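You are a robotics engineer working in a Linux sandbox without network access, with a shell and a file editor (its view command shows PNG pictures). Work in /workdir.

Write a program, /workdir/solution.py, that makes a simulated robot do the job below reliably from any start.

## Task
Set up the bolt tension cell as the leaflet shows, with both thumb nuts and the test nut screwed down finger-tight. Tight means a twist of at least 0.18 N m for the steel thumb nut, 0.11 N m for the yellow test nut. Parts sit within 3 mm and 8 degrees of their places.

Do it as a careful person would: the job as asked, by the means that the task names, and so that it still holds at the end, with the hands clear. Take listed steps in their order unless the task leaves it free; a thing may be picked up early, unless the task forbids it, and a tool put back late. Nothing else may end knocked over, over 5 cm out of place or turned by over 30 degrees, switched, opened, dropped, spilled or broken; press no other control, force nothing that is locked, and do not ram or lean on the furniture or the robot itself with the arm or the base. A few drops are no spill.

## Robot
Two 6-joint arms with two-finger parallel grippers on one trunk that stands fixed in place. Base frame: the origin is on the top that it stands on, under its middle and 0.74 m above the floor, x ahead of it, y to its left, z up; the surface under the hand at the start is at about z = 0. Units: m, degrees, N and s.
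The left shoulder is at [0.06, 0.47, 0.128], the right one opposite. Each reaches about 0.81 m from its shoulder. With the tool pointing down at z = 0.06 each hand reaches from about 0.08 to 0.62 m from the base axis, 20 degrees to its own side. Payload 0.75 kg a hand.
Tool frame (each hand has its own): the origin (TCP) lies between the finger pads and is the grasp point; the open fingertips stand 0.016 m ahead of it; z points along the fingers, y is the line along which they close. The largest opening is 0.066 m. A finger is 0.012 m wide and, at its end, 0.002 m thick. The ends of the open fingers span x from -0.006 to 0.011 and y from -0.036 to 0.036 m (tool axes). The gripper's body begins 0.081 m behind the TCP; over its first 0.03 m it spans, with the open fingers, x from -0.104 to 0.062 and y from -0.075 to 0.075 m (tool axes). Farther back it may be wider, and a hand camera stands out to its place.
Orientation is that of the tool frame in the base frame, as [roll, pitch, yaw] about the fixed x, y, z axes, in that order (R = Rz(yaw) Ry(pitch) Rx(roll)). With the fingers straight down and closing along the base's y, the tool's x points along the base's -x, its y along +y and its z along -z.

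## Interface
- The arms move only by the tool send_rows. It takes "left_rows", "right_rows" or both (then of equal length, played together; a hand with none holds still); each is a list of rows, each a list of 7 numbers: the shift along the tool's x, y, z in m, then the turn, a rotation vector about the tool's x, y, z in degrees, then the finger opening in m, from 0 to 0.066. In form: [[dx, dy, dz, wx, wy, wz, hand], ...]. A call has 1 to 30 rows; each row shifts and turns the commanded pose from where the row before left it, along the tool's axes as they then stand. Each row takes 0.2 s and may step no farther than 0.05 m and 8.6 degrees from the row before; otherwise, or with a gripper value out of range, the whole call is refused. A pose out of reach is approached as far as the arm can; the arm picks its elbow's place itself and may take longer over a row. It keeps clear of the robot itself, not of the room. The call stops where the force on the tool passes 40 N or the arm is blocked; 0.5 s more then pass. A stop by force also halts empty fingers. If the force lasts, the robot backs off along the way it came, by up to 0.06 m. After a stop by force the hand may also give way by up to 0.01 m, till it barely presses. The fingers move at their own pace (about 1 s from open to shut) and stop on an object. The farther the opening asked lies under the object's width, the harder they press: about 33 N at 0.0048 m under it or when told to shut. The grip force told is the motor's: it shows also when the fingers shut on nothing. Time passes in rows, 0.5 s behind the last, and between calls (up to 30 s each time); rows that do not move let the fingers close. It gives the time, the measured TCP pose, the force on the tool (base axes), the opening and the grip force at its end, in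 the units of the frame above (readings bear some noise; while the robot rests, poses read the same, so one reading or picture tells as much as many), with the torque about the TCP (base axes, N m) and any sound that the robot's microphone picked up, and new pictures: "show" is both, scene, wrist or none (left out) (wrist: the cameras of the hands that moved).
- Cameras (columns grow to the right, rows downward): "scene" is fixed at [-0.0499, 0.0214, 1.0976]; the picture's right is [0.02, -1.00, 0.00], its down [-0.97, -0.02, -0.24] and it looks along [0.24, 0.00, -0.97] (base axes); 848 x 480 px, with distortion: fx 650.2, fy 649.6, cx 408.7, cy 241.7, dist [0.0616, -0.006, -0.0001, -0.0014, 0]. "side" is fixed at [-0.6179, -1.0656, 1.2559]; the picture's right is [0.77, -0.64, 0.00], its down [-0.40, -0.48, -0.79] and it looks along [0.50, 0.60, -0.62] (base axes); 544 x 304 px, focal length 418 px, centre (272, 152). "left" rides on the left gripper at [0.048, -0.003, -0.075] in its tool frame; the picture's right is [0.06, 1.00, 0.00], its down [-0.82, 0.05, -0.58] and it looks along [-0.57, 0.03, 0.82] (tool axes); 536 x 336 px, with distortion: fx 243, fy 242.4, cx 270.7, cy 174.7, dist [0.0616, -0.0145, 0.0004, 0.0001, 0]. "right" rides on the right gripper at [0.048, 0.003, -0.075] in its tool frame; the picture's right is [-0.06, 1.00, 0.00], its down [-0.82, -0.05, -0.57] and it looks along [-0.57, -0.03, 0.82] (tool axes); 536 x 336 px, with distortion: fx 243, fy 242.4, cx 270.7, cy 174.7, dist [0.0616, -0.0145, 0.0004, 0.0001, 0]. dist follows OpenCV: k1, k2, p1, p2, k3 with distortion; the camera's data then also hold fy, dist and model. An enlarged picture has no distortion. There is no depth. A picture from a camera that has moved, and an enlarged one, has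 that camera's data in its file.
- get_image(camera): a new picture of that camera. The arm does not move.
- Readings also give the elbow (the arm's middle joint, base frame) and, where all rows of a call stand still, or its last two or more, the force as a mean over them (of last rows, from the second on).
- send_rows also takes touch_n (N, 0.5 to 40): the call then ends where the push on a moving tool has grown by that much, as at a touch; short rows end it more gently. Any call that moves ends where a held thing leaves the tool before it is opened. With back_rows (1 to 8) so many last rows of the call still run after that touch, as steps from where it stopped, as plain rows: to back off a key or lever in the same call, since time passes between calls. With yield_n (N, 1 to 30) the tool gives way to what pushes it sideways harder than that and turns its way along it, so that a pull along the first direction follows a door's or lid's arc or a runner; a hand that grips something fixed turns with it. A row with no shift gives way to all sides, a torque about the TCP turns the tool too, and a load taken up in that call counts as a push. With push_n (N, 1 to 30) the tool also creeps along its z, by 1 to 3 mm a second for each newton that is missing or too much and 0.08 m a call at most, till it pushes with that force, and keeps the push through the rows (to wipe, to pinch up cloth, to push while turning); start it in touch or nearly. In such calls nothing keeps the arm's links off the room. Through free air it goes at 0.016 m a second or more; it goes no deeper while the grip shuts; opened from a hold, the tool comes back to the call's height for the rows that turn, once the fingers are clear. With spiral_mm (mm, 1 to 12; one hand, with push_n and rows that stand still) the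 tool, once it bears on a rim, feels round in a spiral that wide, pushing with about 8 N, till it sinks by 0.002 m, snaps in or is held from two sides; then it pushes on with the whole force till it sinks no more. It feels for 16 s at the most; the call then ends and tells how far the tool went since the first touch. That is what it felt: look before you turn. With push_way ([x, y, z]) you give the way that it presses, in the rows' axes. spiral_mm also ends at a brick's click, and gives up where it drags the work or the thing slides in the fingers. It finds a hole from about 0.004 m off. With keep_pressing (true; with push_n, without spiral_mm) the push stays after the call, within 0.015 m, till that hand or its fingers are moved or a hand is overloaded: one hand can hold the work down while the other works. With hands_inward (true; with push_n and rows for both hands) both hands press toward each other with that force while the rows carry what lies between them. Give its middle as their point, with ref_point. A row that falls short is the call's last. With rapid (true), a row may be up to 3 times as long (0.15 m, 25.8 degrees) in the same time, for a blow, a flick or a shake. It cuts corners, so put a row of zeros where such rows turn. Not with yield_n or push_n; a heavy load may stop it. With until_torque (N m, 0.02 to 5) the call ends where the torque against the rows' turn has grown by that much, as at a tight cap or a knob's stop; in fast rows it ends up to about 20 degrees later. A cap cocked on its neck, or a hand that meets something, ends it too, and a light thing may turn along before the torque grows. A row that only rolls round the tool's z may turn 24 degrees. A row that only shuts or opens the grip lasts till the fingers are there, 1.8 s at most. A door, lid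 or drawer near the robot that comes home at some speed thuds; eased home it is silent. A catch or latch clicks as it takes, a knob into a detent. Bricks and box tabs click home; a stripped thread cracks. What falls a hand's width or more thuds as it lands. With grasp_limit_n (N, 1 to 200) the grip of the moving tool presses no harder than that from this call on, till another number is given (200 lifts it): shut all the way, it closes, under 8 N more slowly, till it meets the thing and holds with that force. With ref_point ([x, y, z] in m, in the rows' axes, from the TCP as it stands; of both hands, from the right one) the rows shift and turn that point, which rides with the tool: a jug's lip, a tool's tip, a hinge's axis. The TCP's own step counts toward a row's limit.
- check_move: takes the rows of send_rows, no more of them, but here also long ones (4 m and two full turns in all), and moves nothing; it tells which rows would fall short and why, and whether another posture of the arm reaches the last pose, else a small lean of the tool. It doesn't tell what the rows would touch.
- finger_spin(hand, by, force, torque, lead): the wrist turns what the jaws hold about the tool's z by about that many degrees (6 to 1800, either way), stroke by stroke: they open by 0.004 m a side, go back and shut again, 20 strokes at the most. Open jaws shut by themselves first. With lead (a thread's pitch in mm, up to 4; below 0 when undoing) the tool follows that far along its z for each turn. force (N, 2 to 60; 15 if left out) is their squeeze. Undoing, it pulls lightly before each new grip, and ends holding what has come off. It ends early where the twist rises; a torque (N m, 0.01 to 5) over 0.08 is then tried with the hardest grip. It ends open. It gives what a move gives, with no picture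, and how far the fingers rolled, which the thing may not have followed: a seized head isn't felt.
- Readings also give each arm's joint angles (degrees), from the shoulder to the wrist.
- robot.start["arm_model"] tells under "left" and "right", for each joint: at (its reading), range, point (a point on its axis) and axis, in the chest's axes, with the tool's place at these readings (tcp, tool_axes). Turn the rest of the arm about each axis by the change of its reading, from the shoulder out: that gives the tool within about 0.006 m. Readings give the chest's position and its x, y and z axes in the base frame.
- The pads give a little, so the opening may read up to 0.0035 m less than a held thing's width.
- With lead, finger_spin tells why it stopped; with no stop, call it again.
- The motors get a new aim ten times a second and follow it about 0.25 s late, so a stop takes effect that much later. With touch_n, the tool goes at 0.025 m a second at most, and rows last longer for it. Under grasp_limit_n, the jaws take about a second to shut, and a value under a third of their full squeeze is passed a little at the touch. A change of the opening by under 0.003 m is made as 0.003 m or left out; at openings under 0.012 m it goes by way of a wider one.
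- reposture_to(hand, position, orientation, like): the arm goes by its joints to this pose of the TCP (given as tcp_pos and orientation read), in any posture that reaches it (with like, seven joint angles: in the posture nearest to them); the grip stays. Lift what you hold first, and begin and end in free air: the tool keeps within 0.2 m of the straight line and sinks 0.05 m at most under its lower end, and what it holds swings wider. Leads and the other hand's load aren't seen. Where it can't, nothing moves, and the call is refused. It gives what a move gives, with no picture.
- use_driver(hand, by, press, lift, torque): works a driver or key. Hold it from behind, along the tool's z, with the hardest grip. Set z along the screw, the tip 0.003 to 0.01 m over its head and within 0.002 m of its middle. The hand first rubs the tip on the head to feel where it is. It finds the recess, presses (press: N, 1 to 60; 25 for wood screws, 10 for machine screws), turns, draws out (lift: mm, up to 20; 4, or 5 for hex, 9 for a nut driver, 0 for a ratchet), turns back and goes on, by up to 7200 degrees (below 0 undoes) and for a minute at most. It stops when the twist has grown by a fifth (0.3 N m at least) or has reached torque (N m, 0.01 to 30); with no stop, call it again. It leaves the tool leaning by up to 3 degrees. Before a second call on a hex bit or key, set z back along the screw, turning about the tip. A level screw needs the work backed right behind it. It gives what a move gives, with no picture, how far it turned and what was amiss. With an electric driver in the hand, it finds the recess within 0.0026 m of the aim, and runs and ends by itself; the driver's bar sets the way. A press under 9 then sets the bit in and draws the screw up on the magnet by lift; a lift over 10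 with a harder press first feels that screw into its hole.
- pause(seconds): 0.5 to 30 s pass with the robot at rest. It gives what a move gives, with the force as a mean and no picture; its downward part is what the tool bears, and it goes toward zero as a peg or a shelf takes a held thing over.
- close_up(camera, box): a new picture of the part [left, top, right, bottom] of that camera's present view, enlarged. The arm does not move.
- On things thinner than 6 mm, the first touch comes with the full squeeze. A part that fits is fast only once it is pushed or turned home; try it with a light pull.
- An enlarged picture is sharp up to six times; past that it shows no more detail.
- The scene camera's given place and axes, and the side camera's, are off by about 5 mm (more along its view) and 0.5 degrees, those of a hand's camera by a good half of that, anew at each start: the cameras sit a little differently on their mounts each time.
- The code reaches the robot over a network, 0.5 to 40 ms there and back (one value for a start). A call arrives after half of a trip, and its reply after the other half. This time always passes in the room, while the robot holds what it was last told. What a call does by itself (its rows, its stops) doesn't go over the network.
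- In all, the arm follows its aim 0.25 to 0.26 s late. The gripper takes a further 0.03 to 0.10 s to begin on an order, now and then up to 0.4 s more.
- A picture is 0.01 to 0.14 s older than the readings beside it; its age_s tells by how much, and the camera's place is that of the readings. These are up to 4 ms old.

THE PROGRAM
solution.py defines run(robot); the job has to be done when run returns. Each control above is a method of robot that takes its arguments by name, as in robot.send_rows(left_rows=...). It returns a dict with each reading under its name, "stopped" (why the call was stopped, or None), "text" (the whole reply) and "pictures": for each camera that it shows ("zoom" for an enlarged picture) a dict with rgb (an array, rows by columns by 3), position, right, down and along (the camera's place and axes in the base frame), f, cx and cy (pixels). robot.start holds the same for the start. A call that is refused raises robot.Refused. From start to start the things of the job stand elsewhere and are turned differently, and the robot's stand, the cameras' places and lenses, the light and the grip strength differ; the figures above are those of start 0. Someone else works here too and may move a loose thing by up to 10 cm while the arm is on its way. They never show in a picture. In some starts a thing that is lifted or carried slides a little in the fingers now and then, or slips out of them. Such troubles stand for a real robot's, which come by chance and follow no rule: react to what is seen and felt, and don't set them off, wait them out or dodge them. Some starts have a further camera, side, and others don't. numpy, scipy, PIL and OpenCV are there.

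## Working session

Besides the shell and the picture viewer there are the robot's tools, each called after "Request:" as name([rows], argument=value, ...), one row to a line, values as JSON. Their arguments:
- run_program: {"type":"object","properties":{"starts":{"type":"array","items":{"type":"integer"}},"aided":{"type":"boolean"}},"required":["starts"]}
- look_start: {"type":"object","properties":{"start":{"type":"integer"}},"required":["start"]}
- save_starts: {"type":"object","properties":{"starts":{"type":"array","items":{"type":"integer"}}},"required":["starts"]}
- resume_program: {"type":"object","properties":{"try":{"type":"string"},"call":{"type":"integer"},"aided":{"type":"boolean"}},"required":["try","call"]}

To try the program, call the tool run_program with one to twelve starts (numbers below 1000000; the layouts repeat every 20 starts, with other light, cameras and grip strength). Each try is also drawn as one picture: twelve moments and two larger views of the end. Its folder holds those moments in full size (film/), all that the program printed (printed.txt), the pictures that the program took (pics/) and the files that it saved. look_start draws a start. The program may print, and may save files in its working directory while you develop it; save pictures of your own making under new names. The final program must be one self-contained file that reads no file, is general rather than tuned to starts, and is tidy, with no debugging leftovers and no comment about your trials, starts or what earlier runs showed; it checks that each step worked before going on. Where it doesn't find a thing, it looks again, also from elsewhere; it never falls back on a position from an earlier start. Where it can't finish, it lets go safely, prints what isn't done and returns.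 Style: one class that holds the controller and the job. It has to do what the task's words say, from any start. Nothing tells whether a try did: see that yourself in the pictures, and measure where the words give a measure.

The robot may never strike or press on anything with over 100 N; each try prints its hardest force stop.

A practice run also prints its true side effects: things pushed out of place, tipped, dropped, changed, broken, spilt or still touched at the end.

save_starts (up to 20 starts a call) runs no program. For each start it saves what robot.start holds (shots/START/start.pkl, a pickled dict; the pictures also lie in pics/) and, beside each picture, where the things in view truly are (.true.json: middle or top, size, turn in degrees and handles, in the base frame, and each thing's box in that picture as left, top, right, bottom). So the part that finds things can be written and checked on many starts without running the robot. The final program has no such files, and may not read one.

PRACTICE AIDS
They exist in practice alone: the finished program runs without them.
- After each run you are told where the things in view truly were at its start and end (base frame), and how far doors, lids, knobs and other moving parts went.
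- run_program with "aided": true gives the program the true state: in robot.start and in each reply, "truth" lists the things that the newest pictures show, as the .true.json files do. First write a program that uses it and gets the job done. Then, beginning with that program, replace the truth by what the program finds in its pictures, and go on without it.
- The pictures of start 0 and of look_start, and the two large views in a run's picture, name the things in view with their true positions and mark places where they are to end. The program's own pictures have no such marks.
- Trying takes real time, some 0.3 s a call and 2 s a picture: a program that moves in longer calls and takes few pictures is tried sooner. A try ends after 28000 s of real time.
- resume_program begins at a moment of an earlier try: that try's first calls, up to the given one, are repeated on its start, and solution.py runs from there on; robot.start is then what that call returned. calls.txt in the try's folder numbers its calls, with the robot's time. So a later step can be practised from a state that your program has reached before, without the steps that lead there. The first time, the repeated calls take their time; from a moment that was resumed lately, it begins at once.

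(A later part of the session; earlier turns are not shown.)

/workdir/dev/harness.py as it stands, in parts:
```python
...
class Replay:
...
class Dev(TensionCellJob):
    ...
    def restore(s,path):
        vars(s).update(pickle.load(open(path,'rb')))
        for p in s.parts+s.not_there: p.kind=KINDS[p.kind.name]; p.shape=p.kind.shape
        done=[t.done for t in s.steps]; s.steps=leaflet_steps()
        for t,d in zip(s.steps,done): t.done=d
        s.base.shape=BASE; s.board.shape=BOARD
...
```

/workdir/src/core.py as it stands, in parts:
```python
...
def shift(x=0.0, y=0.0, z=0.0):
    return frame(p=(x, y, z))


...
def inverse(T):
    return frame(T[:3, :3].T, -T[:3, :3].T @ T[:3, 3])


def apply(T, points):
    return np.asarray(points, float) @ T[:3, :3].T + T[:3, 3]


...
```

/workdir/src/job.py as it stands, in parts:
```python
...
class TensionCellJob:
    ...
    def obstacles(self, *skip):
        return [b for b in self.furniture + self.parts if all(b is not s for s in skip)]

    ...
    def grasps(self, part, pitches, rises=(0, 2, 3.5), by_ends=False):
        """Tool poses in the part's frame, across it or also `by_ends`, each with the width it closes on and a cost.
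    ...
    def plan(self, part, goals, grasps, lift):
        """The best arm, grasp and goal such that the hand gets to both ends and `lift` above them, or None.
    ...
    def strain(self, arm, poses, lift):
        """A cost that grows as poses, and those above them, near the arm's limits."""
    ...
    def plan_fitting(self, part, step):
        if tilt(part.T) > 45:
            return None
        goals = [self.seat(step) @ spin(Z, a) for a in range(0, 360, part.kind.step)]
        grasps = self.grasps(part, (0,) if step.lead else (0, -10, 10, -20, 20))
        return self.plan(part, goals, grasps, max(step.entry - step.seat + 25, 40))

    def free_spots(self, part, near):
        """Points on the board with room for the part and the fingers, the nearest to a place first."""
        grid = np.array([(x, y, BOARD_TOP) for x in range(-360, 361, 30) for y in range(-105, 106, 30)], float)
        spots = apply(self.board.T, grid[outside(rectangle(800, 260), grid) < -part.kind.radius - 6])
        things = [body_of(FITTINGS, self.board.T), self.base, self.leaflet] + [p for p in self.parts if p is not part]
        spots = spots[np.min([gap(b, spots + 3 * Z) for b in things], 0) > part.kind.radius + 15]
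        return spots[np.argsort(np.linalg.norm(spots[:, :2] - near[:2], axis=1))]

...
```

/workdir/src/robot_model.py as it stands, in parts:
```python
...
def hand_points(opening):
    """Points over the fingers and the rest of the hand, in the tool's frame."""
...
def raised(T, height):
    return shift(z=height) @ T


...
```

```bash
cd /workdir; cat src/core.py
```

```text
from itertools import islice, product
from types import SimpleNamespace as Record

import cv2
import numpy as np
from scipy.spatial.transform import Rotation

DEG = np.pi / 180
X, Y, Z = np.eye(3)


# ------------------------------------------------------------------ poses

def turn(vector):
    return cv2.Rodrigues(np.asarray(vector, float))[0]


def turn_vector(R):
    return Rotation.from_matrix(R).as_rotvec()


def turn_onto(a, b):
    """The least turn that takes one unit vector to another."""
    axis = np.cross(a, b)
    return turn(axis * np.arctan2(np.linalg.norm(axis), a @ b) / (np.linalg.norm(axis) + 1e-12))


def frame(R=None, p=(0, 0, 0)):
    T = np.eye(4)
    T[:3, :3] = np.eye(3) if R is None else R
    T[:3, 3] = p
    return T


def shift(x=0.0, y=0.0, z=0.0):
    return frame(p=(x, y, z))


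def spin(axis, degrees):
    return frame(turn(axis * degrees * DEG))


def inverse(T):
    return frame(T[:3, :3].T, -T[:3, :3].T @ T[:3, 3])


def apply(T, points):
    return np.asarray(points, float) @ T[:3, :3].T + T[:3, 3]


def nudge(twist, pivot):
    """The motion that shifts by twist[:3] and turns by twist[3:] about the pivot."""
    R = turn(twist[3:])
    return frame(R, pivot + twist[:3] - R @ pivot)


def difference(A, B):
    """The twist, about B's origin, that takes B to A."""
    return np.r_[A[:3, 3] - B[:3, 3], turn_vector(A[:3, :3] @ B[:3, :3].T)]


def unit(v):
    return v / np.linalg.norm(v, axis=-1, keepdims=True)


def spread(x=0.0, y=0.0, z=0.0, rx=0.0, ry=0.0, rz=0.0, axes=None):
    """Columns of the twists by which a pose may be off (mm and degrees)."""
    sizes = np.array([x, y, z, rx * DEG, ry * DEG, rz * DEG])
    L = np.diag(sizes)[:, sizes > 0]
    return L if axes is None else np.kron(np.eye(2), axes[:3, :3]) @ L


# ------------------------------------------------------------------ shapes

def join(*pieces):
    return {k: [e for p in pieces for e in p.get(k, [])] for k in ('lines', 'circles', 'walls', 'solids')}


def shape(*pieces):
    """Edges to be seen in pictures, and solids that hide them and stand in the hand's way."""
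    return Record(**join(*pieces))


def circles(*rings, at=(0, 0)):
    return {'circles': [(np.array([*at, z]), r) for r, z in rings]}


def wall(r, z0, z1, at=(0, 0)):
    return {'walls': [(np.array(at, float), r, z0, z1)]}


def rectangle(a, b):
    return np.array([[a, b], [-a, b], [-a, -b], [a, -b]]) / 2


def hexagon(across):
    angles = (np.arange(6) * 60 + 30) * DEG
    return across / np.sqrt(3) * np.c_[np.cos(angles), np.sin(angles)]


def loop(polygon, *heights):
    return {'lines': [(np.r_[a, z], np.r_[b, z]) for z in heights
                      for a, b in zip(polygon, np.roll(polygon, -1, 0))]}


def posts(polygon, z0, z1):
    return {'lines': [(np.r_[a, z0], np.r_[a, z1]) for a in polygon]}


def solid(z0, z1, outer, *holes):
    """A slab between two heights; outlines are convex polygons or (radius, x, y)."""
    return {'solids': [(z0, z1, outer, holes)]}


def crossing(outline, origin, rays, t0, t1, grow):
    """Clips the ray intervals to an outline that is grown by a margin."""
    o, d = origin[:, :2], rays[:, :2]
    if isinstance(outline, tuple):
        o = o - outline[1:]
        a = (d * d).sum(1) + 1e-12
        middle = -(o * d).sum(1) / a
        half = np.sqrt(np.maximum(middle ** 2 - ((o * o).sum(1) - (outline[0] + grow) ** 2) / a, 0))
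        return np.maximum(t0, middle - half), np.minimum(t1, middle + half)
    normals = unit((np.roll(outline, -1, 0) - outline) @ [[0, -1], [1, 0]])
    rate = d @ normals.T + 1e-12
    t = ((outline * normals).sum(1) + grow - o @ normals.T) / rate
    return (np.maximum(t0, np.where(rate < 0, t, -np.inf).max(1)),
            np.minimum(t1, np.where(rate > 0, t, np.inf).min(1)))


def hidden(body, points, eye, margin=0.12):
    """Which points a body hides from the eye."""
    back = inverse(body.T)
    origin = apply(back, points)
    rays = apply(back, eye) - origin
    length = np.linalg.norm(rays, axis=1)
    rays /= length[:, None]
    inside = np.zeros(len(points))
    for z0, z1, outer, holes in body.shape.solids:
        ends = (np.array([[z0 + margin], [z1 - margin]]) - origin[:, 2]) / (rays[:, 2] + 1e-12)
        t0, t1 = crossing(outer, origin, rays, np.maximum(ends.min(0), 0), np.minimum(ends.max(0), length), -margin)
        inside += np.maximum(t1 - t0, 0)
        for hole in holes:
            h0, h1 = crossing(hole, origin, rays, t0, t1, margin)
            inside -= np.maximum(h1 - h0, 0)
    return inside > 0.02


def outline_points(body, view, spacing):
    """Points and tangents, in the body's frame, along its edges about `spacing` pixels apart."""
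    eye = apply(inverse(body.T), view.T[:3, 3])
    lines = list(body.shape.lines)
    for at, r, z0, z1 in body.shape.walls:
        way = eye[:2] - at
        far = np.linalg.norm(way)
        if far > 1.2 * r:
            for side in (-1, 1):
                angle = np.arctan2(way[1], way[0]) + side * np.arccos(r / far)
                foot = at + r * np.array([np.cos(angle), np.sin(angle)])
                lines.append((np.r_[foot, z0], np.r_[foot, z1]))
    points, tangents = [], []
    for a, b in lines:
        way = unit(b - a)
        nearest = a + way * np.clip((eye - a) @ way, 0, np.linalg.norm(b - a)) - eye
        seen = np.linalg.norm(np.cross(b - a, unit(nearest))) * view.f / np.linalg.norm(nearest)
        n = int(np.clip(seen / spacing, 1, 300))
        points.append(a + (np.arange(n)[:, None] + 0.5) / n * (b - a))
        tangents.append(np.tile(way, (n, 1)))
    for centre, r in body.shape.circles:
        n = int(np.clip(6 * r * view.f / np.linalg.norm(centre - eye) / spacing, 10, 160))
        angles = np.arange(n) * 2 * np.pi / n
        points.append(centre + r * np.c_[np.cos(angles), np.sin(angles), np.zeros(n)])
        tangents.append(np.c_[-np.sin(angles), np.cos(angles), np.zeros(n)])
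    groups = np.repeat(np.arange(len(points)), [len(p) for p in points])
    return np.vstack(points), np.vstack(tangents), groups


# ------------------------------------------------------------------ pictures

def make_view(picture):
    """A picture without distortion, with its camera's given pose in mm."""
    axes = np.array([picture['right'], picture['down'], picture['along']], float).T
    u, _, vt = np.linalg.svd(axes)
    rgb = np.ascontiguousarray(picture['rgb'])
    centre = np.array([picture['cx'], picture['cy']], float) - 0.5
    if picture.get('dist') is not None:
        K = np.array([[picture['f'], 0, centre[0]], [0, picture.get('fy', picture['f']), centre[1]], [0, 0, 1]])
        square = K.copy()
        square[1, 1] = picture['f']
        rgb = cv2.undistort(rgb, K, np.asarray(picture['dist'], float), None, square)
    return view_of(rgb, float(picture['f']), centre, frame(u @ vt, 1000 * np.asarray(picture['position'], float)))


def view_of(rgb, f, centre, T):
    return Record(rgb=rgb, f=f, centre=centre, size=np.array(rgb.shape[1::-1]), T=T, shadow=None, only=None, cache={})


def project(view, points):
    local = apply(inverse(view.T), points)
    return local[..., :2] / np.maximum(local[..., 2:], 1e-3) * view.f + view.centre


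def back_project(view, pixels, height):
    """Where the rays through these pixels meet a level plane."""
    pixels = np.asarray(pixels, float)
    rays = np.concatenate([(pixels - view.centre) / view.f, np.ones_like(pixels[..., :1])], -1) @ view.T[:3, :3].T
    return view.T[:3, 3] + rays * (height - view.T[2, 3]) / rays[..., 2:]


def smoothed(view, sigma):
    if sigma not in view.cache:
        tone = 16 * np.sqrt(view.rgb.astype(np.float32) + 6)
        view.cache[sigma] = cv2.GaussianBlur(tone, (0, 0), sigma)
    return view.cache[sigma]


def edge_field(view, sigma):
    """Per pixel, the edge direction as a doubled angle, near length 1 on clear edges."""
    if ('field', sigma) not in view.cache:
        image = smoothed(view, sigma)
        gx, gy = (cv2.Sobel(image, cv2.CV_32F, dx, 1 - dx, ksize=1) / 2 for dx in (1, 0))
        xx, yy, xy = (gx * gx).sum(2), (gy * gy).sum(2), (gx * gy).sum(2)
        floor = max((5.0 / sigma) ** 2, 6 * np.median((xx + yy)[::4, ::4]))
        view.cache['field', sigma] = np.dstack([xx - yy, 2 * xy]) / (xx + yy + floor)[..., None]
    return view.cache['field', sigma]


def lookup(image, pixels):
    pixels = np.asarray(pixels, np.float32)
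    return cv2.remap(image, pixels[..., 0], pixels[..., 1], cv2.INTER_LINEAR, borderMode=cv2.BORDER_REPLICATE)


def visible_edges(view, body, others=(), spacing=3.0, border=3):
    """The points of a body's edges that the view shows, with their pixels and image normals."""
    local, tangents, groups = outline_points(body, view, spacing)
    points = apply(body.T, local)
    pixels = project(view, points)
    along = project(view, points + 0.05 * tangents @ body.T[:3, :3].T) - pixels
    depth = (points - view.T[:3, 3]) @ view.T[:3, 2]
    keep = (depth > 20) & (pixels > border).all(1) & (pixels < view.size - 1 - border).all(1)
    keep &= np.linalg.norm(along, axis=1) * depth > 0.005 * view.f
    keep &= view.only is None or view.only is body
    if view.shadow is not None:
        column, row = pixels[keep].astype(int).T
        beside = np.abs(apply(inverse(view.T @ view.hand), points[keep])[:, 1]) > view.between
        keep[keep] = ~(beside & (view.shadow[row, column] > 0))
    for other in [body] + [o for o in others if o is not body]:
        if keep.any():
            keep[keep] = ~hidden(other, points[keep], view.T[:3, 3])
    return Record(body=body, view=view, local=local[keep], pixels=pixels[keep], groups=groups[keep],
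                  normals=unit(along[keep] @ [[0, 1], [-1, 0]]))


def doubled(normals):
    return np.c_[normals[:, 0] ** 2 - normals[:, 1] ** 2, 2 * normals[:, 0] * normals[:, 1]]


def support(edges, sigma=1.0):
    """Per edge point, how clearly the picture has an edge of that direction there (up to 1)."""
    if not len(edges.pixels):
        return np.zeros(0)
    return (lookup(edge_field(edges.view, sigma), edges.pixels[None])[0] * doubled(edges.normals)).sum(1)


def best_shifts(view, pixels, normals, reach, sigma, count=1):
    """The image shifts, within reach, at which edge points find the most support: (score, shift)."""
    field = edge_field(view, sigma)
    reach = int(reach)
    low = np.floor(pixels.min(0)).astype(int) - 1
    size = np.ceil(pixels.max(0)).astype(int) + 2 - low
    template = np.zeros((size[1], size[0], 2), np.float32)
    column, row = (np.rint(pixels).astype(int) - low).T
    np.add.at(template, (row, column), doubled(normals) / len(pixels))
    corner = np.float32([[1, 0, reach - low[0]], [0, 1, reach - low[1]]])
    patch = cv2.warpAffine(field, corner, tuple(int(s) for s in size + 2 * reach), flags=cv2.INTER_NEAREST)
    scores = cv2.matchTemplate(patch, template, cv2.TM_CCORR)
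    found = []
    for _ in range(count):
        _, score, _, at = cv2.minMaxLoc(scores)
        found.append((score, np.array(at, float) - reach))
        cv2.circle(scores, at, int(3 * sigma + 1), -1, -1)
    return found


def edge_candidates(edges, reach, sigma):
    """Along each normal, the offsets and strengths of the picture's edges."""
    step = max(0.5, sigma / 2)
    offsets = np.arange(-np.ceil(reach / step) - 2, np.ceil(reach / step) + 3) * step
    pixels = edges.pixels[:, None] + offsets[:, None] * edges.normals[:, None]
    side = edges.normals[:, None] @ [[0, 1], [-1, 0]] * sigma
    image = smoothed(edges.view, sigma)
    before, middle, after = (lookup(image, pixels + k * side) for k in (-1, 0, 1))
    profile = (before + middle + after) / 3
    across = np.linalg.norm(profile[:, 2:] - profile[:, :-2], axis=2) / (2 * step)
    lengthwise = np.linalg.norm(after - before, axis=2)[:, 2:-2] / (2 * sigma)
    a, b, c = across[:, :-2], across[:, 1:-1], across[:, 2:]
    places = offsets[2:-2] + step * np.clip(0.5 * (a - c) / np.minimum(a - 2 * b + c, -1e-6), -0.5, 0.5)
    clear = np.maximum(b - 1.5 * lengthwise, 0) * sigma
    strength = np.where((b >= a) & (b > c), clear ** 2 / (clear ** 2 + 16) * (1 + clear / 20), 0)
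    best = np.argsort(-strength, axis=1)[:, :5]
    return np.take_along_axis(places, best, 1), np.take_along_axis(strength, best, 1)


def fit(views, bodies, camera=None, windows=(6, 3, 1.5, 0.8), others=(), spacing=3.0):
    """Fits poses to the pictures' edges, from wide search windows (pixels) to narrow ones.

    Bodies with a `free` spread move, and so does the views' one camera if `camera` has one;
    each is drawn towards its `prior` pose. Returns the covariance of each one's twist.
    """
    movers = [b for b in [camera] + list(bodies) if b is not None and b.free is not None]
    starts = np.cumsum([0] + [m.free.shape[1] for m in movers])
    spans = {id(m): slice(a, b) for m, a, b in zip(movers, starts, starts[1:])}
    mounts = [inverse(camera.T) @ v.T for v in views] if camera else None
    information = np.eye(starts[-1])
    for window in windows:
        sigma = 0.8 if window < 2 else 1.2 if window < 5 else 2.0
        found = [visible_edges(v, b, [*bodies, *others], spacing) for v in views for b in bodies]
        found = [e for e in found if len(e.pixels)]
        for e in found:
            e.places, e.strength = edge_candidates(e, 2.5 * window, sigma)
            e.share = 1 / np.sqrt(1 + np.bincount(e.groups)[e.groups] / 12)
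        for width in window * np.array([1.0, 0.8, 0.65, 0.5]):
            information = np.eye(starts[-1])
            pull = np.concatenate([np.linalg.pinv(m.free) @ difference(m.prior, m.T) for m in movers])
            for e in found:
                points = apply(e.body.T, e.local)
                local = apply(inverse(e.view.T), points)
                flat = local[:, :2] / local[:, 2:]
                moved = ((flat * e.view.f + e.view.centre - e.pixels) * e.normals).sum(1)
                misses = e.places - moved[:, None]
                belief = e.strength * np.exp(-0.5 * (misses / width) ** 2)
                total = belief.sum(1)
                miss = (belief * misses).sum(1) / (total + 1e-9)
                weight = e.share * total / (total + 0.2) / (width + 0.3) ** 2
                slope = np.c_[e.normals, -(e.normals * flat).sum(1)] * e.view.f / local[:, 2:] @ e.view.T[:3, :3].T
                J = np.zeros((len(points), starts[-1]))
                for mover, sign in ((e.body, 1), (camera, -1)):
                    if id(mover) in spans:
                        J[:, spans[id(mover)]] = sign * np.c_[slope, np.cross(points - mover.T[:3, 3], slope)] @ mover.free
                information += J.T @ (J * weight[:, None])
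                pull += J.T @ (weight * miss)
            step = np.linalg.solve(information, pull)
            for m in movers:
                m.T = nudge(m.free @ step[spans[id(m)]], m.T[:3, 3]) @ m.T
            if camera:
                for view, mount in zip(views, mounts):
                    view.T = camera.T @ mount
    covariance = np.linalg.inv(information)
    for m in movers:
        m.covariance = m.free @ covariance[spans[id(m)], spans[id(m)]] @ m.free.T


def body_of(form, T, free=None, prior=None):
    return Record(shape=form, T=T.copy(), free=free, prior=T.copy() if prior is None else prior.copy())


def agreement(views, bodies, others=()):
    """The mean support of the bodies' edges and the number of points it rests on."""
    values = np.concatenate([support(visible_edges(v, b, [*bodies, *others])) for v in views for b in bodies])
    return (float(values.mean()) if len(values) > 15 else 0.0), len(values)


def likeness(views, body, others):
    """As `agreement`, but half of it is for the direction with the least support: parallel lines are no part."""
    edges = [visible_edges(v, body, others) for v in views]
    normals, values = np.vstack([e.normals for e in edges]), np.concatenate([support(e) for e in edges])
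    if len(values) <= 15:
        return 0.0, len(values)
    by_direction = np.linalg.solve(normals.T @ normals + np.eye(2), normals.T * values @ normals)
    return float(values.mean() + np.linalg.eigvals(by_direction).real.min()) / 2, len(values)


def best_fit(views, form, guesses, free, others=()):
    """The body fitted from whichever guess the first view bears out best, with its `match`."""
    trials = [body_of(form, T, free) for T in guesses]
    for trial in trials:
        fit(views[:1], [trial], None, (4, 2.5), others)
        match, count = likeness(views[:1], trial, others)
        trial.score = (match - 0.25) * count ** 0.5
    best = max(trials, key=lambda t: t.score)
    fit(views, [best], None, (3, 1.8, 1.1, 0.8), others)
    best.match = likeness(views, best, others)[0]
    return best
```

```bash
cd /workdir; cat tmp/t17.py; cat tmp/t18.py; cat tmp/t7.py; cat dev/show.py; cat dev/dv.py | head -60; grep -n "washer\|no room\|reach" runs/023_start125/say.txt | head -60; cat runs/023_start125/printed.txt
```

```text
from harness import *
for run,n in (('021_start83',425),('021_start84',234),('021_start87',569),('021_start95',612),('021_start81',691)):
    r=Replay(run); j=Dev(r); j.say=lambda *a:None; j.restore(f'/workdir/runs/{run}/log/state_{n:04d}.pkl')
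    part=j.not_there.pop(); j.parts.append(part); step=next(s for s in j.steps if not s.done); j.setbacks=0
    print(run,part.kind.name,part.T[:3,3],tilt(part.T))
    for k in range(5):
        t0=time.time(); j.crowded.clear(); pl=j.plan_fitting(part,step); direct=pl is not None and pl.cost<25
        if not direct:
            try: pl=j.plan_move(part,step)
            except Trouble as e: print('   !!',e,time.time()-t0); break
        a=pl.arm
        print('  ','direct' if direct else 'MOVE',a.side,'%.1f'%pl.cost,'w',pl.grasp.width,part.T[:3,3],round(tilt(part.T)),'->',pl.goal[:3,3],round(tilt(pl.goal)),'tool tilt',round(180-tilt(pl.start@pl.grasp.T)),round(180-tilt(pl.goal@pl.grasp.T)),'gc %.1f'%pl.grasp.cost,'clr',[round(j.clearance(apply(T@pl.grasp.T,hand_points(pl.grasp.width+12)),part),1) for T in(pl.start,pl.goal)],'%.1fs'%(time.time()-t0))
        if direct: break
        part.T=standard_pose(part.kind,raised(pl.goal,-4))
from harness import *
for run,n in (('021_start95',612),('021_start81',691)):
    r=Replay(run); j=Dev(r); j.say=lambda *a:None; j.restore(f'/workdir/runs/{run}/log/state_{n:04d}.pkl')
    part=j.not_there.pop(); j.parts.append(part); j.setbacks=0
    print(run,part.T,j.board.T[:3,3],j.leaflet.T[:3,3])
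    res=[]
    for g in j.grasps(part,range(-180,180,5),(3.5,),by_ends=True):
        pose=part.T@g.T; hp=hand_points(g.width+12); P=apply(pose,hp)
        gs=[(gap(b,P).min(),k,hp[gap(b,P).argmin()]) for k,b in enumerate(j.obstacles(part))]
        m=min(gs,key=lambda x:x[0])
        res.append((m[0],m[1],m[2],g.width,pose[:3,2],pose[:3,0],[float(j.strain(a,pose,45)) for a in j.arms.values()]))
    print([getattr(getattr(b,'kind',None),'name',k) for k,b in enumerate(j.obstacles(part))])
    for x in sorted(res,key=lambda x:-x[0])[:12]: print(round(x[0],1),*x[1:])
from scn import *
from t6 import setup
import sys
class R: pass
for st in map(int,sys.argv[1:]):
    start,truth,whole,tiles,zs=scene_data(f'016_start{st}')
    r=Replay(f'016_start{st}'); j=Dev(r); j.say=lambda *a:None
    v,j.board,j.base=setup(whole); j.leaflet=body_of(LEAFLET,j.board.T@LEAFLET_ON_BOARD); j.furniture+=[j.board,j.base,j.leaflet]
    tb=[b for b in truth if b.name=='board'][0]; fix=j.board.T@inverse(tb.T)
    wood=np.mean(warmth(v,apply(j.board.T,np.c_[rectangle(700,200),[12]*4])))
    for b,z in zs:
        if b.name=='base': continue
        zv=make_view(z); zv.T=v.T
        p=back_project(v,project(v,apply(fix,b.T[:3,3])),12)+[4,-3,0]
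        q=recognise(zv,p,[KINDS[b.name]],[j.board,j.base],wood); j.remember(q)
    print('start',st,j.board.T[:2,3])
    for step in j.steps:
        part=max(j.loose(step.kind),key=lambda p:step.x*(inverse(j.base.T)@p.T)[0,3])
        for k in range(4):
            t0=time.time(); j.crowded.clear(); pl=j.plan_fitting(part,step); direct=pl is not None and pl.cost<25
            if not direct:
                try: pl=j.plan_move(part,step)
                except Trouble as e: print('   !!',e); break
            a=pl.arm
            if not direct or pl.cost>4 or tilt(part.T)>3: print('  ',part.kind.name.ljust(9),'direct' if direct else 'MOVE',a.side,'%.1f'%pl.cost,part.T[:3,3],round(tilt(part.T)),'->',pl.goal[:3,3],'tool tilt',round(180-tilt(pl.start@pl.grasp.T)),round(180-tilt(pl.goal@pl.grasp.T)),'gc %.1f'%pl.grasp.cost,'clr',[round(j.clearance(apply(T@pl.grasp.T,HAND_BODY),part)) for T in(pl.start,pl.goal)],'%.1fs'%(time.time()-t0))
            if direct: break
            part.T=standard_pose(part.kind,raised(pl.goal,-4))
        part.T=j.seat(step); part.fitted=True
from harness import *
import sys
# show.py run n[,n..] [raw] [cols]
run=sys.argv[1]; ims=[]
for tok in sys.argv[2].split(','):
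    n,_,k=tok.partition(':')
    r,vs,bs=load_look(f'runs/{run}/log/look_{int(n):04d}.pkl')
    for v in (vs if not k else [vs[int(k)]]): ims.append(v.rgb if 'raw' in sys.argv else draw(v,bs))
mont(ims,3)
from core import *
from shapes import *
from robot_model import *
import basic as B, pickle
KINDS={k.name:k for k in (HOLDER,BOLT,RING,SLEEVE,PLATE,THUMB_NUT,BUSH,WASHER,TEST_NUT)}
SHAPES={**{k:v.shape for k,v in KINDS.items()},'board':BOARD,'base':BASE}
from basic import mont
np.set_printoptions(precision=2,suppress=True,linewidth=200)
NAMES={'bolt head holder':'holder','yellow test bolt':'bolt','load cell ring':'ring','cell spacer sleeve':'sleeve','bearing plate':'plate','brass bolt bush':'bush','hardened washer':'washer','steel thumb nut':'thumb nut','yellow test nut':'test nut','tension cell base':'base','tension cell work board':'board'}
def true_bodies(tr):
    out=[]
    for t in tr:
        if t['name'] not in NAMES: continue
        n=NAMES[t['name']]; p=np.array(t['centre'])*1000
        if n in('base','board'): p[2]=0
        elif not t['tilt'] and p[2]>14: p[2]={'bolt':45.75,'sleeve':30.5,'thumb nut':19.5,'test nut':17.4}.get(n,p[2])
        b=body_of(SHAPES[n],frame(turn(Z*t['yaw']*DEG),p)); b.name=n; out.append(b)
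    return out
def draw(view,bodies,others=(),k=1,crop=None,col=(0,255,0),spacing=3):
    im=view.rgb; o=np.zeros(2)
    if crop is not None:
        c,r=crop; o=np.rint(np.array(c)-r).astype(int)
        im=cv2.warpAffine(im,np.float32([[1,0,-o[0]],[0,1,-o[1]]]),(int(2*r),int(2*r)))
    im=cv2.resize(im,None,fx=k,fy=k,interpolation=cv2.INTER_CUBIC)
    for b in bodies:
        e=visible_edges(view,b,[*bodies,*others],spacing)
        for p,s in zip(e.pixels,support(e)):
            q=np.rint((p-o+0.5)*k-0.5).astype(int)
            if 0<=q[0]<im.shape[1] and 0<=q[1]<im.shape[0]: im[q[1],q[0]]=col if s>0.3 else (255,0,0)
    return im
12:[12]    blob [ 262.   -177.98] False ('washer', 0.91, np.float64(6.8), 0)
13:[12]  found washer [ 268.78 -181.69   23.  ] 0 0.91
93:[122]    still washer 0.91
185:[227]    still washer 0.91
208:[252]    still washer 0.91
225:[269]    still washer 0.91
325:[374]    still washer 0.91
381:[436]    still washer 0.91
475:[541]    still washer 0.9
593:[663] == checkpoint washer t 914.6 cpu 165
594:[663] plan washer direct right 0.01 [ 54.12  10.95 115.26  -0.    53.79  -6.14] [60.37 31.83 66.7   0.   81.47  0.36] [309.14 -31.93  96.  ]
596:[666]   inspect washer 0.86 [ 0.01  0.01 -0.04  0.02 -0.11 -0.  ]
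598:[669]   inspect washer 0.8 [ 0.    0.01  0.   -0.26 -0.15  0.01]
605:[675] ## DROP washer [301.83 -49.7  134.73] 15 19
612:[687]    blob [443.98  14.  ] False ('washer', 0.17, np.float64(-0.77), 0)
613:[688]    blob [306.   -45.99] False ('washer', 0.46, np.float64(2.29), 0)
616:[691]    blob [192.01 -12.  ] False ('washer', 0.12, np.float64(-1.32), 0)
617:[692]    blob [ 226.01 -441.95] False ('washer', 0.04, np.float64(-1.91), 0)
618:[693]    blob [192.01 357.96] False ('washer', 0.02, np.float64(-2.32), 0)
620:[695]    blob [ 188.01 -419.95] False ('washer', 0.03, np.float64(-2.29), 0)
623:[698]    blob [312.  16.] False ('washer', 0.04, np.float64(-2.27), 0)
624:[699]    blob [334.  14.] False ('washer', 0.07, np.float64(-1.89), 0)
628:[703]    blob [196.01  45.99] False ('washer', 0.08, np.float64(-1.78), 0)
629:[704]    blob [ 266.   -101.99] False ('washer', 0.1, np.float64(-1.56), 0)
630:[705]    blob [341.99 -97.99] False ('washer', 0.1, np.float64(-1.64), 0)
631:[706]    blob [196.01  28.  ] False ('washer', 0.13, np.float64(-1.2), 0)
632:[707]    blob [ 182.01 -461.94] False ('washer', 0.02, np.float64(-1.87), 0)
634:[709]    blob [270.    49.99] False ('washer', 0.11, np.float64(-1.42), 0)
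635:[710]    blob [441.98 131.98] False ('washer', 0.16, np.float64(-0.96), 0)
638:[713]    blob [443.98  83.99] False ('washer', 0.17, np.float64(-0.83), 0)
639:[714]    blob [441.98 175.98] False ('washer', 0.1, np.float64(-1.48), 0)
640:[715]    blob [306.   -91.99] False ('washer', 0.08, np.float64(-1.82), 0)
641:[716]    blob [306.    43.99] False ('washer', 0.11, np.float64(-2.3), 9)
643:[718]    blob [441.98 -91.99] False ('washer', 0.09, np.float64(-1.6), 0)
644:[719]    blob [441.98 -55.99] False ('washer', 0.16, np.float64(-0.95), 0)
646:[721]    blob [ 441.98 -133.98] False ('washer', 0.19, np.float64(-0.61), 0)
647:[722]    blob [ 441.98 -197.98] False ('washer', 0.1, np.float64(-1.56), 0)
648:[723]    blob [465.98 575.93] False ('washer', 0.09, np.float64(-1.3), 0)
651:[726]    blob [174.02 273.97] False ('washer', 0.03, np.float64(-2.22), 0)
652:[727]    blob [ 593.96 -677.92] False ('washer', 0.0, np.float64(-1.28), 0)
653:[728]    blob [174.02 303.96] False ('washer', 0.03, np.float64(-2.19), 0)
654:[729]    blob [174.02 205.98] False ('washer', 0.03, np.float64(-2.23), 0)
655:[730]    blob [ 441.98 -225.97] False ('washer', 0.1, np.float64(-1.57), 0)
657:[732]    blob [619.96 513.94] False ('washer', 0.0, np.float64(-1.48), 0)
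659:[734]    blob [535.97 199.98] False ('washer', 0.15, np.float64(-1.05), 0)
660:[735]    blob [ 174.02 -329.96] False ('washer', 0.02, np.float64(-2.29), 0)
661:[736]    blob [300.   679.92] False ('washer', 0.01, np.float64(-1.05), 0)
662:[737]    blob [ -17.96 -369.96] False ('washer', 0.0, np.float64(-1.47), 0)
663:[738]    blob [ 174.02 -377.95] False ('washer', 0.02, np.float64(-2.27), 0)
664:[739]    blob [ 174.02 -261.97] False ('washer', 0.0, np.float64(-2.42), 0)
667:[742]    blob [ 174.02 -285.97] False ('washer', 0.04, np.float64(-2.14), 0)
668:[743]    blob [ 172.02 -187.98] False ('washer', 0.01, np.float64(-2.39), 0)
669:[744]    blob [174.02 107.99] False ('washer', 0.02, np.float64(-2.27), 0)
670:[745]    blob [ 174.02 -213.97] False ('washer', 0.02, np.float64(-2.28), 0)
671:[746]    blob [174.02 137.98] False ('washer', 0.03, np.float64(-2.25), 0)
674:[749]    blob [345.99 373.96] False ('washer', 0.01, np.float64(-2.41), 0)
677:[752]    blob [ 174.02 -143.98] False ('washer', 0.01, np.float64(-2.53), 0)
681:[756]    blob [443.98  14.  ] True ('washer', 0.17, np.float64(-0.81), 0)
682:[757]    blob [306.   -45.99] True ('washer', 0.53, np.float64(2.78), 0)
684:[759]    blob [427.98 357.96] True ('washer', 0.02, np.float64(-2.92), 73)
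bolt: dropped on purpose
ring: dropped on purpose
ring: the left arm stopped: stopped in row 8 (left hand): the held thing left the tool; the commanded pose is now the measured one
ring: the ring is not where it was expected
plate: the right arm stopped: stopped in row 8 (right hand): the held thing left the tool; the commanded pose is now the measured one
thumb nut: dropped on purpose
bush: dropped on purpose
washer: dropped on purpose
washer: a pose is out of the right arm's reach
washer: there is no room for the washer
washer: there is no room for the washer
washer: there is no room for the washer
washer: there is no room for the washer
washer: there is no room for the washer
washer: there is no room for the washer
washer: there is no room for the washer
washer: there is no room for the washer
washer: there is no room for the washer
washer: there is no room for the washer
washer: there is no room for the washer
washer: there is no room for the washer
washer: there is no room for the washer
washer: there is no room for the washer
Giving up: the washer could not be fitted
there is no room for the washer
Not done: washer, test nut
```

```bash
cd /workdir; cat runs/023_start123/printed.txt | head -30; cat runs/023_start135/printed.txt | head -40; nproc; free -g
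```

```text
bolt: dropped on purpose
ring: dropped on purpose
plate: dropped on purpose
plate: the plate cannot be taken where it seems to be
plate: the plate cannot be taken where it seems to be
plate: the plate cannot be taken where it seems to be
plate: the plate cannot be taken where it seems to be
plate: the plate cannot be taken where it seems to be
plate: the plate cannot be taken where it seems to be
plate: the plate cannot be taken where it seems to be
plate: the plate cannot be taken where it seems to be
plate: the plate cannot be taken where it seems to be
plate: the plate cannot be taken where it seems to be
plate: the plate cannot be taken where it seems to be
plate: the plate cannot be taken where it seems to be
plate: the plate cannot be taken where it seems to be
plate: the plate cannot be taken where it seems to be
plate: the plate cannot be taken where it seems to be
Giving up: the plate could not be fitted
Not done: plate, thumb nut, thumb nut, bush, washer, test nut
holder: dropped on purpose
holder: the holder lies another way than it seemed
holder: the holder lies another way than it seemed
ring: the left arm stopped: stopped in row 5 (left hand): the held thing left the tool; the commanded pose is now the measured one
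ring: dropped on purpose
sleeve: the left arm stopped: stopped in row 8 (left hand): the held thing left the tool; the commanded pose is now the measured one
sleeve: dropped on purpose
sleeve: the left arm stopped: stopped in row 9 (left hand): the held thing left the tool; the commanded pose is now the measured one
plate: dropped on purpose
plate: the plate cannot be taken where it seems to be
plate: the plate cannot be taken where it seems to be
plate: the plate cannot be taken where it seems to be
plate: the plate cannot be taken where it seems to be
plate: the plate cannot be taken where it seems to be
plate: the plate cannot be taken where it seems to be
plate: the plate cannot be taken where it seems to be
plate: the plate cannot be taken where it seems to be
plate: the plate cannot be taken where it seems to be
plate: the plate cannot be taken where it seems to be
plate: the plate cannot be taken where it seems to be
plate: the plate cannot be taken where it seems to be
plate: the plate cannot be taken where it seems to be
plate: the plate cannot be taken where it seems to be
plate: the plate cannot be taken where it seems to be
Giving up: the plate could not be fitted
Not done: plate, thumb nut, thumb nut, bush, washer, test nut
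2
               total        used        free      shared  buff/cache   available
Mem:               3           0           3           0           0           3
Swap:              0           0           0
```

```bash
cd /workdir; sed -n 684,760p runs/023_start125/say.txt | cut -c1-220; ls runs/023_start125/log | grep -v '^0' | tail -30
```

```text
[759]    blob [427.98 357.96] True ('washer', 0.02, np.float64(-2.92), 73)
[760]    blob [192.01 -12.  ] True ('washer', 0.21, np.float64(-1.11), 25)
[761]    blob [ 226.01 -441.95] True ('washer', 0.19, np.float64(-1.21), 75)
[762]    blob [192.01 357.96] True ('washer', 0.01, np.float64(-2.64), 84)
[763]    blob [ 226.01 -479.94] True None
[764]    blob [ 188.01 -419.95] True ('washer', 0.1, np.float64(-1.89), 80)
[765]    blob [ 262.   -467.94] True None
[766]    blob [ 425.98 -421.95] True ('washer', 0.12, np.float64(-1.85), 70)
[767]    blob [312.  16.] True ('washer', 0.21, np.float64(-0.47), 0)
[767]  found washer [301.45 -48.84  82.96] 0 0.53
[767] plan washer direct right 2.19 [60.19 28.26 74.57 -0.   77.17 -3.56] [60.37 31.72 66.22  0.   82.06  0.36] [309.14 -31.93  96.  ]
[771]   look right 0.71 3912 [ 0.46 -0.22 -0.24 -0.02  0.06 -0.01] [0.06 0.05 0.06 0.03 0.03 0.03]
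[771]   inspect washer 0.45 [-0.05 -0.07  0.07  0.02 -0.01  0.76]
[774]   look right 0.65 3570 [-0.46  0.03 -0.04 -0.04 -0.08  0.03] [0.06 0.1  0.06 0.05 0.04 0.04]
[774]   inspect washer 0.44 [-0.01 -0.01  0.12  0.15 -0.09 -0.03]
[774]    creep [-0.31 -0.51  0.6   0.02  0.03 -1.55] 0.67
[775]    creep [ 0.54  0.63 -0.74 -0.04 -0.03  0.02] 0.98
[775]  grasp miss [-0.58 -0.6   0.74  0.04  0.03 -0.02]
[776]  width 26.599999999999998 27.4
[779]   held 0.77 [  1.02  -0.01  -6.17  -0.11 -16.98  -0.03]
[779]   look right 0.78 2215 [-0.17 -0.08 -0.26 -0.01 -0.03  0.06] [0.07 0.1  0.07 0.05 0.04 0.04]
[782]   held 0.84 [  0.33  -0.02  -0.82   0.34 -12.01   0.66]
[782]   look right 0.83 1753 [-0.76  0.   -0.12 -0.17 -0.07 -0.06] [0.11 0.17 0.07 0.06 0.04 0.03]
[782] !! recover  None
[782] == checkpoint recover t 996.0 cpu 198
[783] !! recover  None
[783] == checkpoint recover t 997.8 cpu 198
[784] !! recover  None
[784] == checkpoint recover t 998.9 cpu 199
[785] !! recover  None
[785] == checkpoint recover t 1000.2 cpu 199
[786] !! recover  None
[786] == checkpoint recover t 1001.4 cpu 200
[787] !! recover  None
[787] == checkpoint recover t 1002.6 cpu 200
[788] !! recover  None
[788] == checkpoint recover t 1003.8 cpu 201
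[789] !! recover  None
[789] == checkpoint recover t 1005.0 cpu 201
[790] !! recover  None
[790] == checkpoint recover t 1006.3 cpu 202
[791] !! recover  None
[791] == checkpoint recover t 1007.5 cpu 202
[792] !! recover  None
[792] == checkpoint recover t 1008.7 cpu 203
[793] !! recover  None
[793] == checkpoint recover t 1009.9 cpu 203
[794] !! recover  None
[794] == checkpoint recover t 1011.1 cpu 204
[795] !! recover  None
[795] == checkpoint recover t 1012.4 cpu 204
[797] END t 1014.8 cpu 205
state_0111.pkl
state_0203.pkl
state_0218.pkl
state_0243.pkl
state_0260.pkl
state_0299.pkl
state_0324.pkl
state_0355.pkl
state_0366.pkl
state_0410.pkl
state_0429.pkl
state_0483.pkl
state_0516.pkl
state_0533.pkl
state_0663.pkl
state_0678.pkl
state_0782.pkl
state_0783.pkl
state_0784.pkl
state_0785.pkl
state_0786.pkl
state_0787.pkl
state_0788.pkl
state_0789.pkl
state_0790.pkl
state_0791.pkl
state_0792.pkl
state_0793.pkl
state_0794.pkl
state_0795.pkl
```

```bash
cd /workdir; cat > tmp/t19.py <<'E'
from harness import *
for run,n in (('023_start123',320),('023_start135',583)):
    r=Replay(run); j=Dev(r); j.say=lambda *a:None; j.restore(f'/workdir/runs/{run}/log/state_{n:04d}.pkl')
    part=j.not_there.pop(); j.parts.append(part); j.setbacks=0
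    print(run,'\n',inverse(j.base.T)@part.T,j.board.T[:3,3],j.leaflet.T[:3,3])
    res=[]
    for along in (0,-20,20,-40,40,-50,50,-60,60):
      res=[]
      for g in j.grasps(part,range(-60,61,10),(0,2,3.5,5)):
        pose=part.T@shift(along)@g.T; hp=hand_points(g.width+12); P=apply(pose,hp)
        gs=[(gap(b,P).min(),k,hp[gap(b,P).argmin()]) for k,b in enumerate(j.obstacles(part))]
        m=min(gs,key=lambda x:x[0])
        res.append((m[0],m[1],m[2],g.width,pose[:3,2],pose[:3,0],[round(float(j.strain(a,pose,45)),1) for a in j.arms.values()]))
      print(along)
      for x in sorted(res,key=lambda x:-x[0])[:2]: print('   ',round(x[0],1),*x[1:])
E
./py tmp/t19.py
```

```text
023_start123 
 [[-1.   -0.03  0.01 16.72]
 [ 0.03 -0.99  0.15 74.58]
 [ 0.    0.15  0.99 19.9 ]
 [ 0.    0.    0.    1.  ]] [313.26 -34.99   0.  ] [449.31 -35.1    1.  ]
0
    -0.5 3 [  2.68 -30.88   9.6 ] 40 [-0.15 -0.17 -0.97] [ 0.    0.99 -0.17] [inf, inf]
    -0.5 3 [ 2.68 30.88  9.6 ] 40 [-0.15 -0.17 -0.97] [-0.   -0.99  0.17] [inf, inf]
-20
    -1.1 3 [ -4.72 -30.88   9.6 ] 40 [-0.15  0.01 -0.99] [0.03 1.   0.  ] [inf, 0.7]
    -1.1 3 [10.08 30.88  9.6 ] 40 [-0.15  0.01 -0.99] [-0.03 -1.   -0.  ] [inf, 0.2]
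20
    0.1 3 [ 2.68 30.88  9.6 ] 40 [-0.15 -0.17 -0.97] [-0.   -0.99  0.17] [inf, inf]
    0.1 3 [ -4.72 -30.88   9.6 ] 40 [-0.15 -0.17 -0.97] [ 0.    0.99 -0.17] [inf, inf]
-40
    -1.5 3 [ -4.72 -30.88   9.6 ] 40 [-0.15  0.01 -0.99] [0.03 1.   0.  ] [inf, 0.6]
    -1.5 3 [10.08 30.88  9.6 ] 40 [-0.15  0.01 -0.99] [-0.03 -1.   -0.  ] [inf, 0.1]
40
    0.6 3 [ -4.72 -30.88   9.6 ] 40 [-0.15 -0.17 -0.97] [ 0.    0.99 -0.17] [2.0, inf]
    0.6 3 [10.08 30.88  9.6 ] 40 [-0.15 -0.17 -0.97] [-0.   -0.99  0.17] [2.1, inf]
-50
    -1.8 3 [ -4.72 -30.88   9.6 ] 40 [-0.15  0.01 -0.99] [0.03 1.   0.  ] [inf, 0.6]
    -1.8 3 [10.08 30.88  9.6 ] 40 [-0.15  0.01 -0.99] [-0.03 -1.   -0.  ] [inf, 0.1]
50
    0.9 3 [10.08 30.88  9.6 ] 40 [-0.15 -0.17 -0.97] [-0.   -0.99  0.17] [1.4, inf]
    0.9 3 [ 10.8 -32.8   5.6] 40 [-0.15 -0.17 -0.97] [ 0.    0.99 -0.17] [1.0, inf]
-60
    -1.4 3 [  2.68 -30.88   9.6 ] 40 [-0.09  0.65 -0.76] [0.12 0.76 0.64] [inf, 0.2]
    -1.4 3 [  2.68 -30.88   9.6 ] 40 [-0.11  0.5  -0.86] [0.1  0.86 0.5 ] [inf, 0.3]
60
    1.2 3 [-6.2 32.8  5.6] 40 [-0.15 -0.17 -0.97] [-0.   -0.99  0.17] [1.1, inf]
    1.1 3 [ -4.72 -30.88   9.6 ] 40 [-0.15  0.01 -0.99] [0.03 1.   0.  ] [inf, inf]
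023_start135 
 [[-0.97 -0.24  0.04 70.23]
 [ 0.25 -0.96  0.15 74.56]
 [ 0.    0.16  0.99 21.87]
 [ 0.    0.    0.    1.  ]] [313.65 -34.79   0.  ] [449.87 -34.68   1.  ]
0
    0.8 3 [ 9.  28.  15.6] 40 [-0.26 -0.45 -0.86] [-0.14 -0.86  0.49] [inf, inf]
    0.8 3 [  2.68 -30.88   9.6 ] 40 [-0.26 -0.45 -0.86] [ 0.14  0.86 -0.49] [inf, inf]
-20
    -0.4 3 [  3.25 -28.    15.6 ] 40 [-0.06  0.37 -0.93] [0.28 0.9  0.34] [inf, 0.5]
    -0.4 3 [-2.5 28.  15.6] 40 [ 0.09  0.77 -0.63] [-0.27 -0.59 -0.76] [inf, 0.4]
20
    4.4 3 [ -4.72 -30.88   9.6 ] 40 [-0.23 -0.29 -0.93] [ 0.18  0.92 -0.34] [inf, inf]
    4.2 3 [10.08 30.88  9.6 ] 40 [-0.23 -0.29 -0.93] [-0.18 -0.92  0.34] [inf, inf]
-40
    7.3 2 [-2.5 28.  15.6] 40 [-0.15  0.04 -0.99] [0.24 0.97 0.  ] [inf, 0.6]
    7.3 2 [  9.  -28.   15.6] 40 [-0.15  0.04 -0.99] [-0.24 -0.97 -0.  ] [inf, 0.0]
40
    7.2 3 [ -6.2 -32.8   5.6] 40 [-0.15  0.04 -0.99] [0.24 0.97 0.  ] [inf, 1.0]
    6.8 2 [ -2.5 -28.   15.6] 40 [-0.19 -0.13 -0.97] [-0.21 -0.96  0.17] [inf, 1.6]
-50
    7.3 2 [-2.5 28.  15.6] 40 [-0.15  0.04 -0.99] [0.24 0.97 0.  ] [inf, 0.6]
    7.3 2 [  9.  -28.   15.6] 40 [-0.15  0.04 -0.99] [-0.24 -0.97 -0.  ] [inf, 0.0]
50
    7.4 2 [-2.5 28.  15.6] 40 [-0.15  0.04 -0.99] [0.24 0.97 0.  ] [inf, 1.1]
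    7.4 2 [  9.  -28.   15.6] 40 [-0.15  0.04 -0.99] [-0.24 -0.97 -0.  ] [inf, 0.4]
-60
    7.3 2 [-2.5 28.  15.6] 40 [-0.15  0.04 -0.99] [0.24 0.97 0.  ] [inf, 0.6]
    7.3 2 [  9.  -28.   15.6] 40 [-0.15  0.04 -0.99] [-0.24 -0.97 -0.  ] [inf, 0.0]
60
    7.4 2 [-2.5 28.  15.6] 40 [-0.15  0.04 -0.99] [0.24 0.97 0.  ] [inf, 1.2]
    7.4 2 [  9.  -28.   15.6] 40 [-0.15  0.04 -0.99] [-0.24 -0.97 -0.  ] [inf, 0.6]
```

```bash
cd /workdir; cat > tmp/t20.py <<'E'
from harness import *
for run,n in (('023_start123',320),('023_start135',583)):
    r=Replay(run); j=Dev(r); j.say=lambda *a:None; j.restore(f'/workdir/runs/{run}/log/state_{n:04d}.pkl')
    part=j.not_there.pop(); j.parts.append(part); j.setbacks=0
    step=next(s for s in j.steps if not s.done)
    pl=j.plan_fitting(part,step); print(run,pl and (pl.cost,pl.arm.side))
    print('spots',j.free_spots(part,np.array([215.,0])))
    t=j.plan(part,[raised(part.T,20)],j.grasps(part,range(-180,180,8),by_ends=True),20); print(t and t.cost)
    print([(p.kind.name,np.round(p.T[:3,3])) for p in j.parts])
E
./py tmp/t20.py; ./py dev/show.py 023_start125 771,774,779,782
```

```text
023_start123 (np.float64(49.56130394046585), 'right')
spots []
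50.80531508866108
[('thumb nut', array([ 262., -327.,   20.])), ('thumb nut', array([298., 363.,  20.])), ('washer', array([ 273., -185.,   23.])), ('bush', array([345., 350.,  24.])), ('sleeve', array([313., -90.,  52.])), ('sleeve', array([313.,  20.,  53.])), ('holder', array([314., -35.,  36.])), ('test nut', array([ 419., -266.,   17.])), ('bolt', array([313., -35.,  74.])), ('ring', array([314., -35.,  59.])), ('plate', array([388., -52.,  20.]))]
023_start135 (np.float64(38.954029390615595), 'right')
spots []
39.53741399463743
[('thumb nut', array([291., 321.,  20.])), ('bush', array([443., 256.,  24.])), ('washer', array([ 274., -185.,   23.])), ('thumb nut', array([ 312., -390.,   20.])), ('bolt', array([313., -35.,  74.])), ('test nut', array([ 420., -276.,   17.])), ('holder', array([314., -35.,  36.])), ('ring', array([313., -36.,  59.])), ('sleeve', array([314.,  21.,  53.])), ('sleeve', array([314., -90.,  53.])), ('plate', array([ 388., -105.,   22.]))]
```

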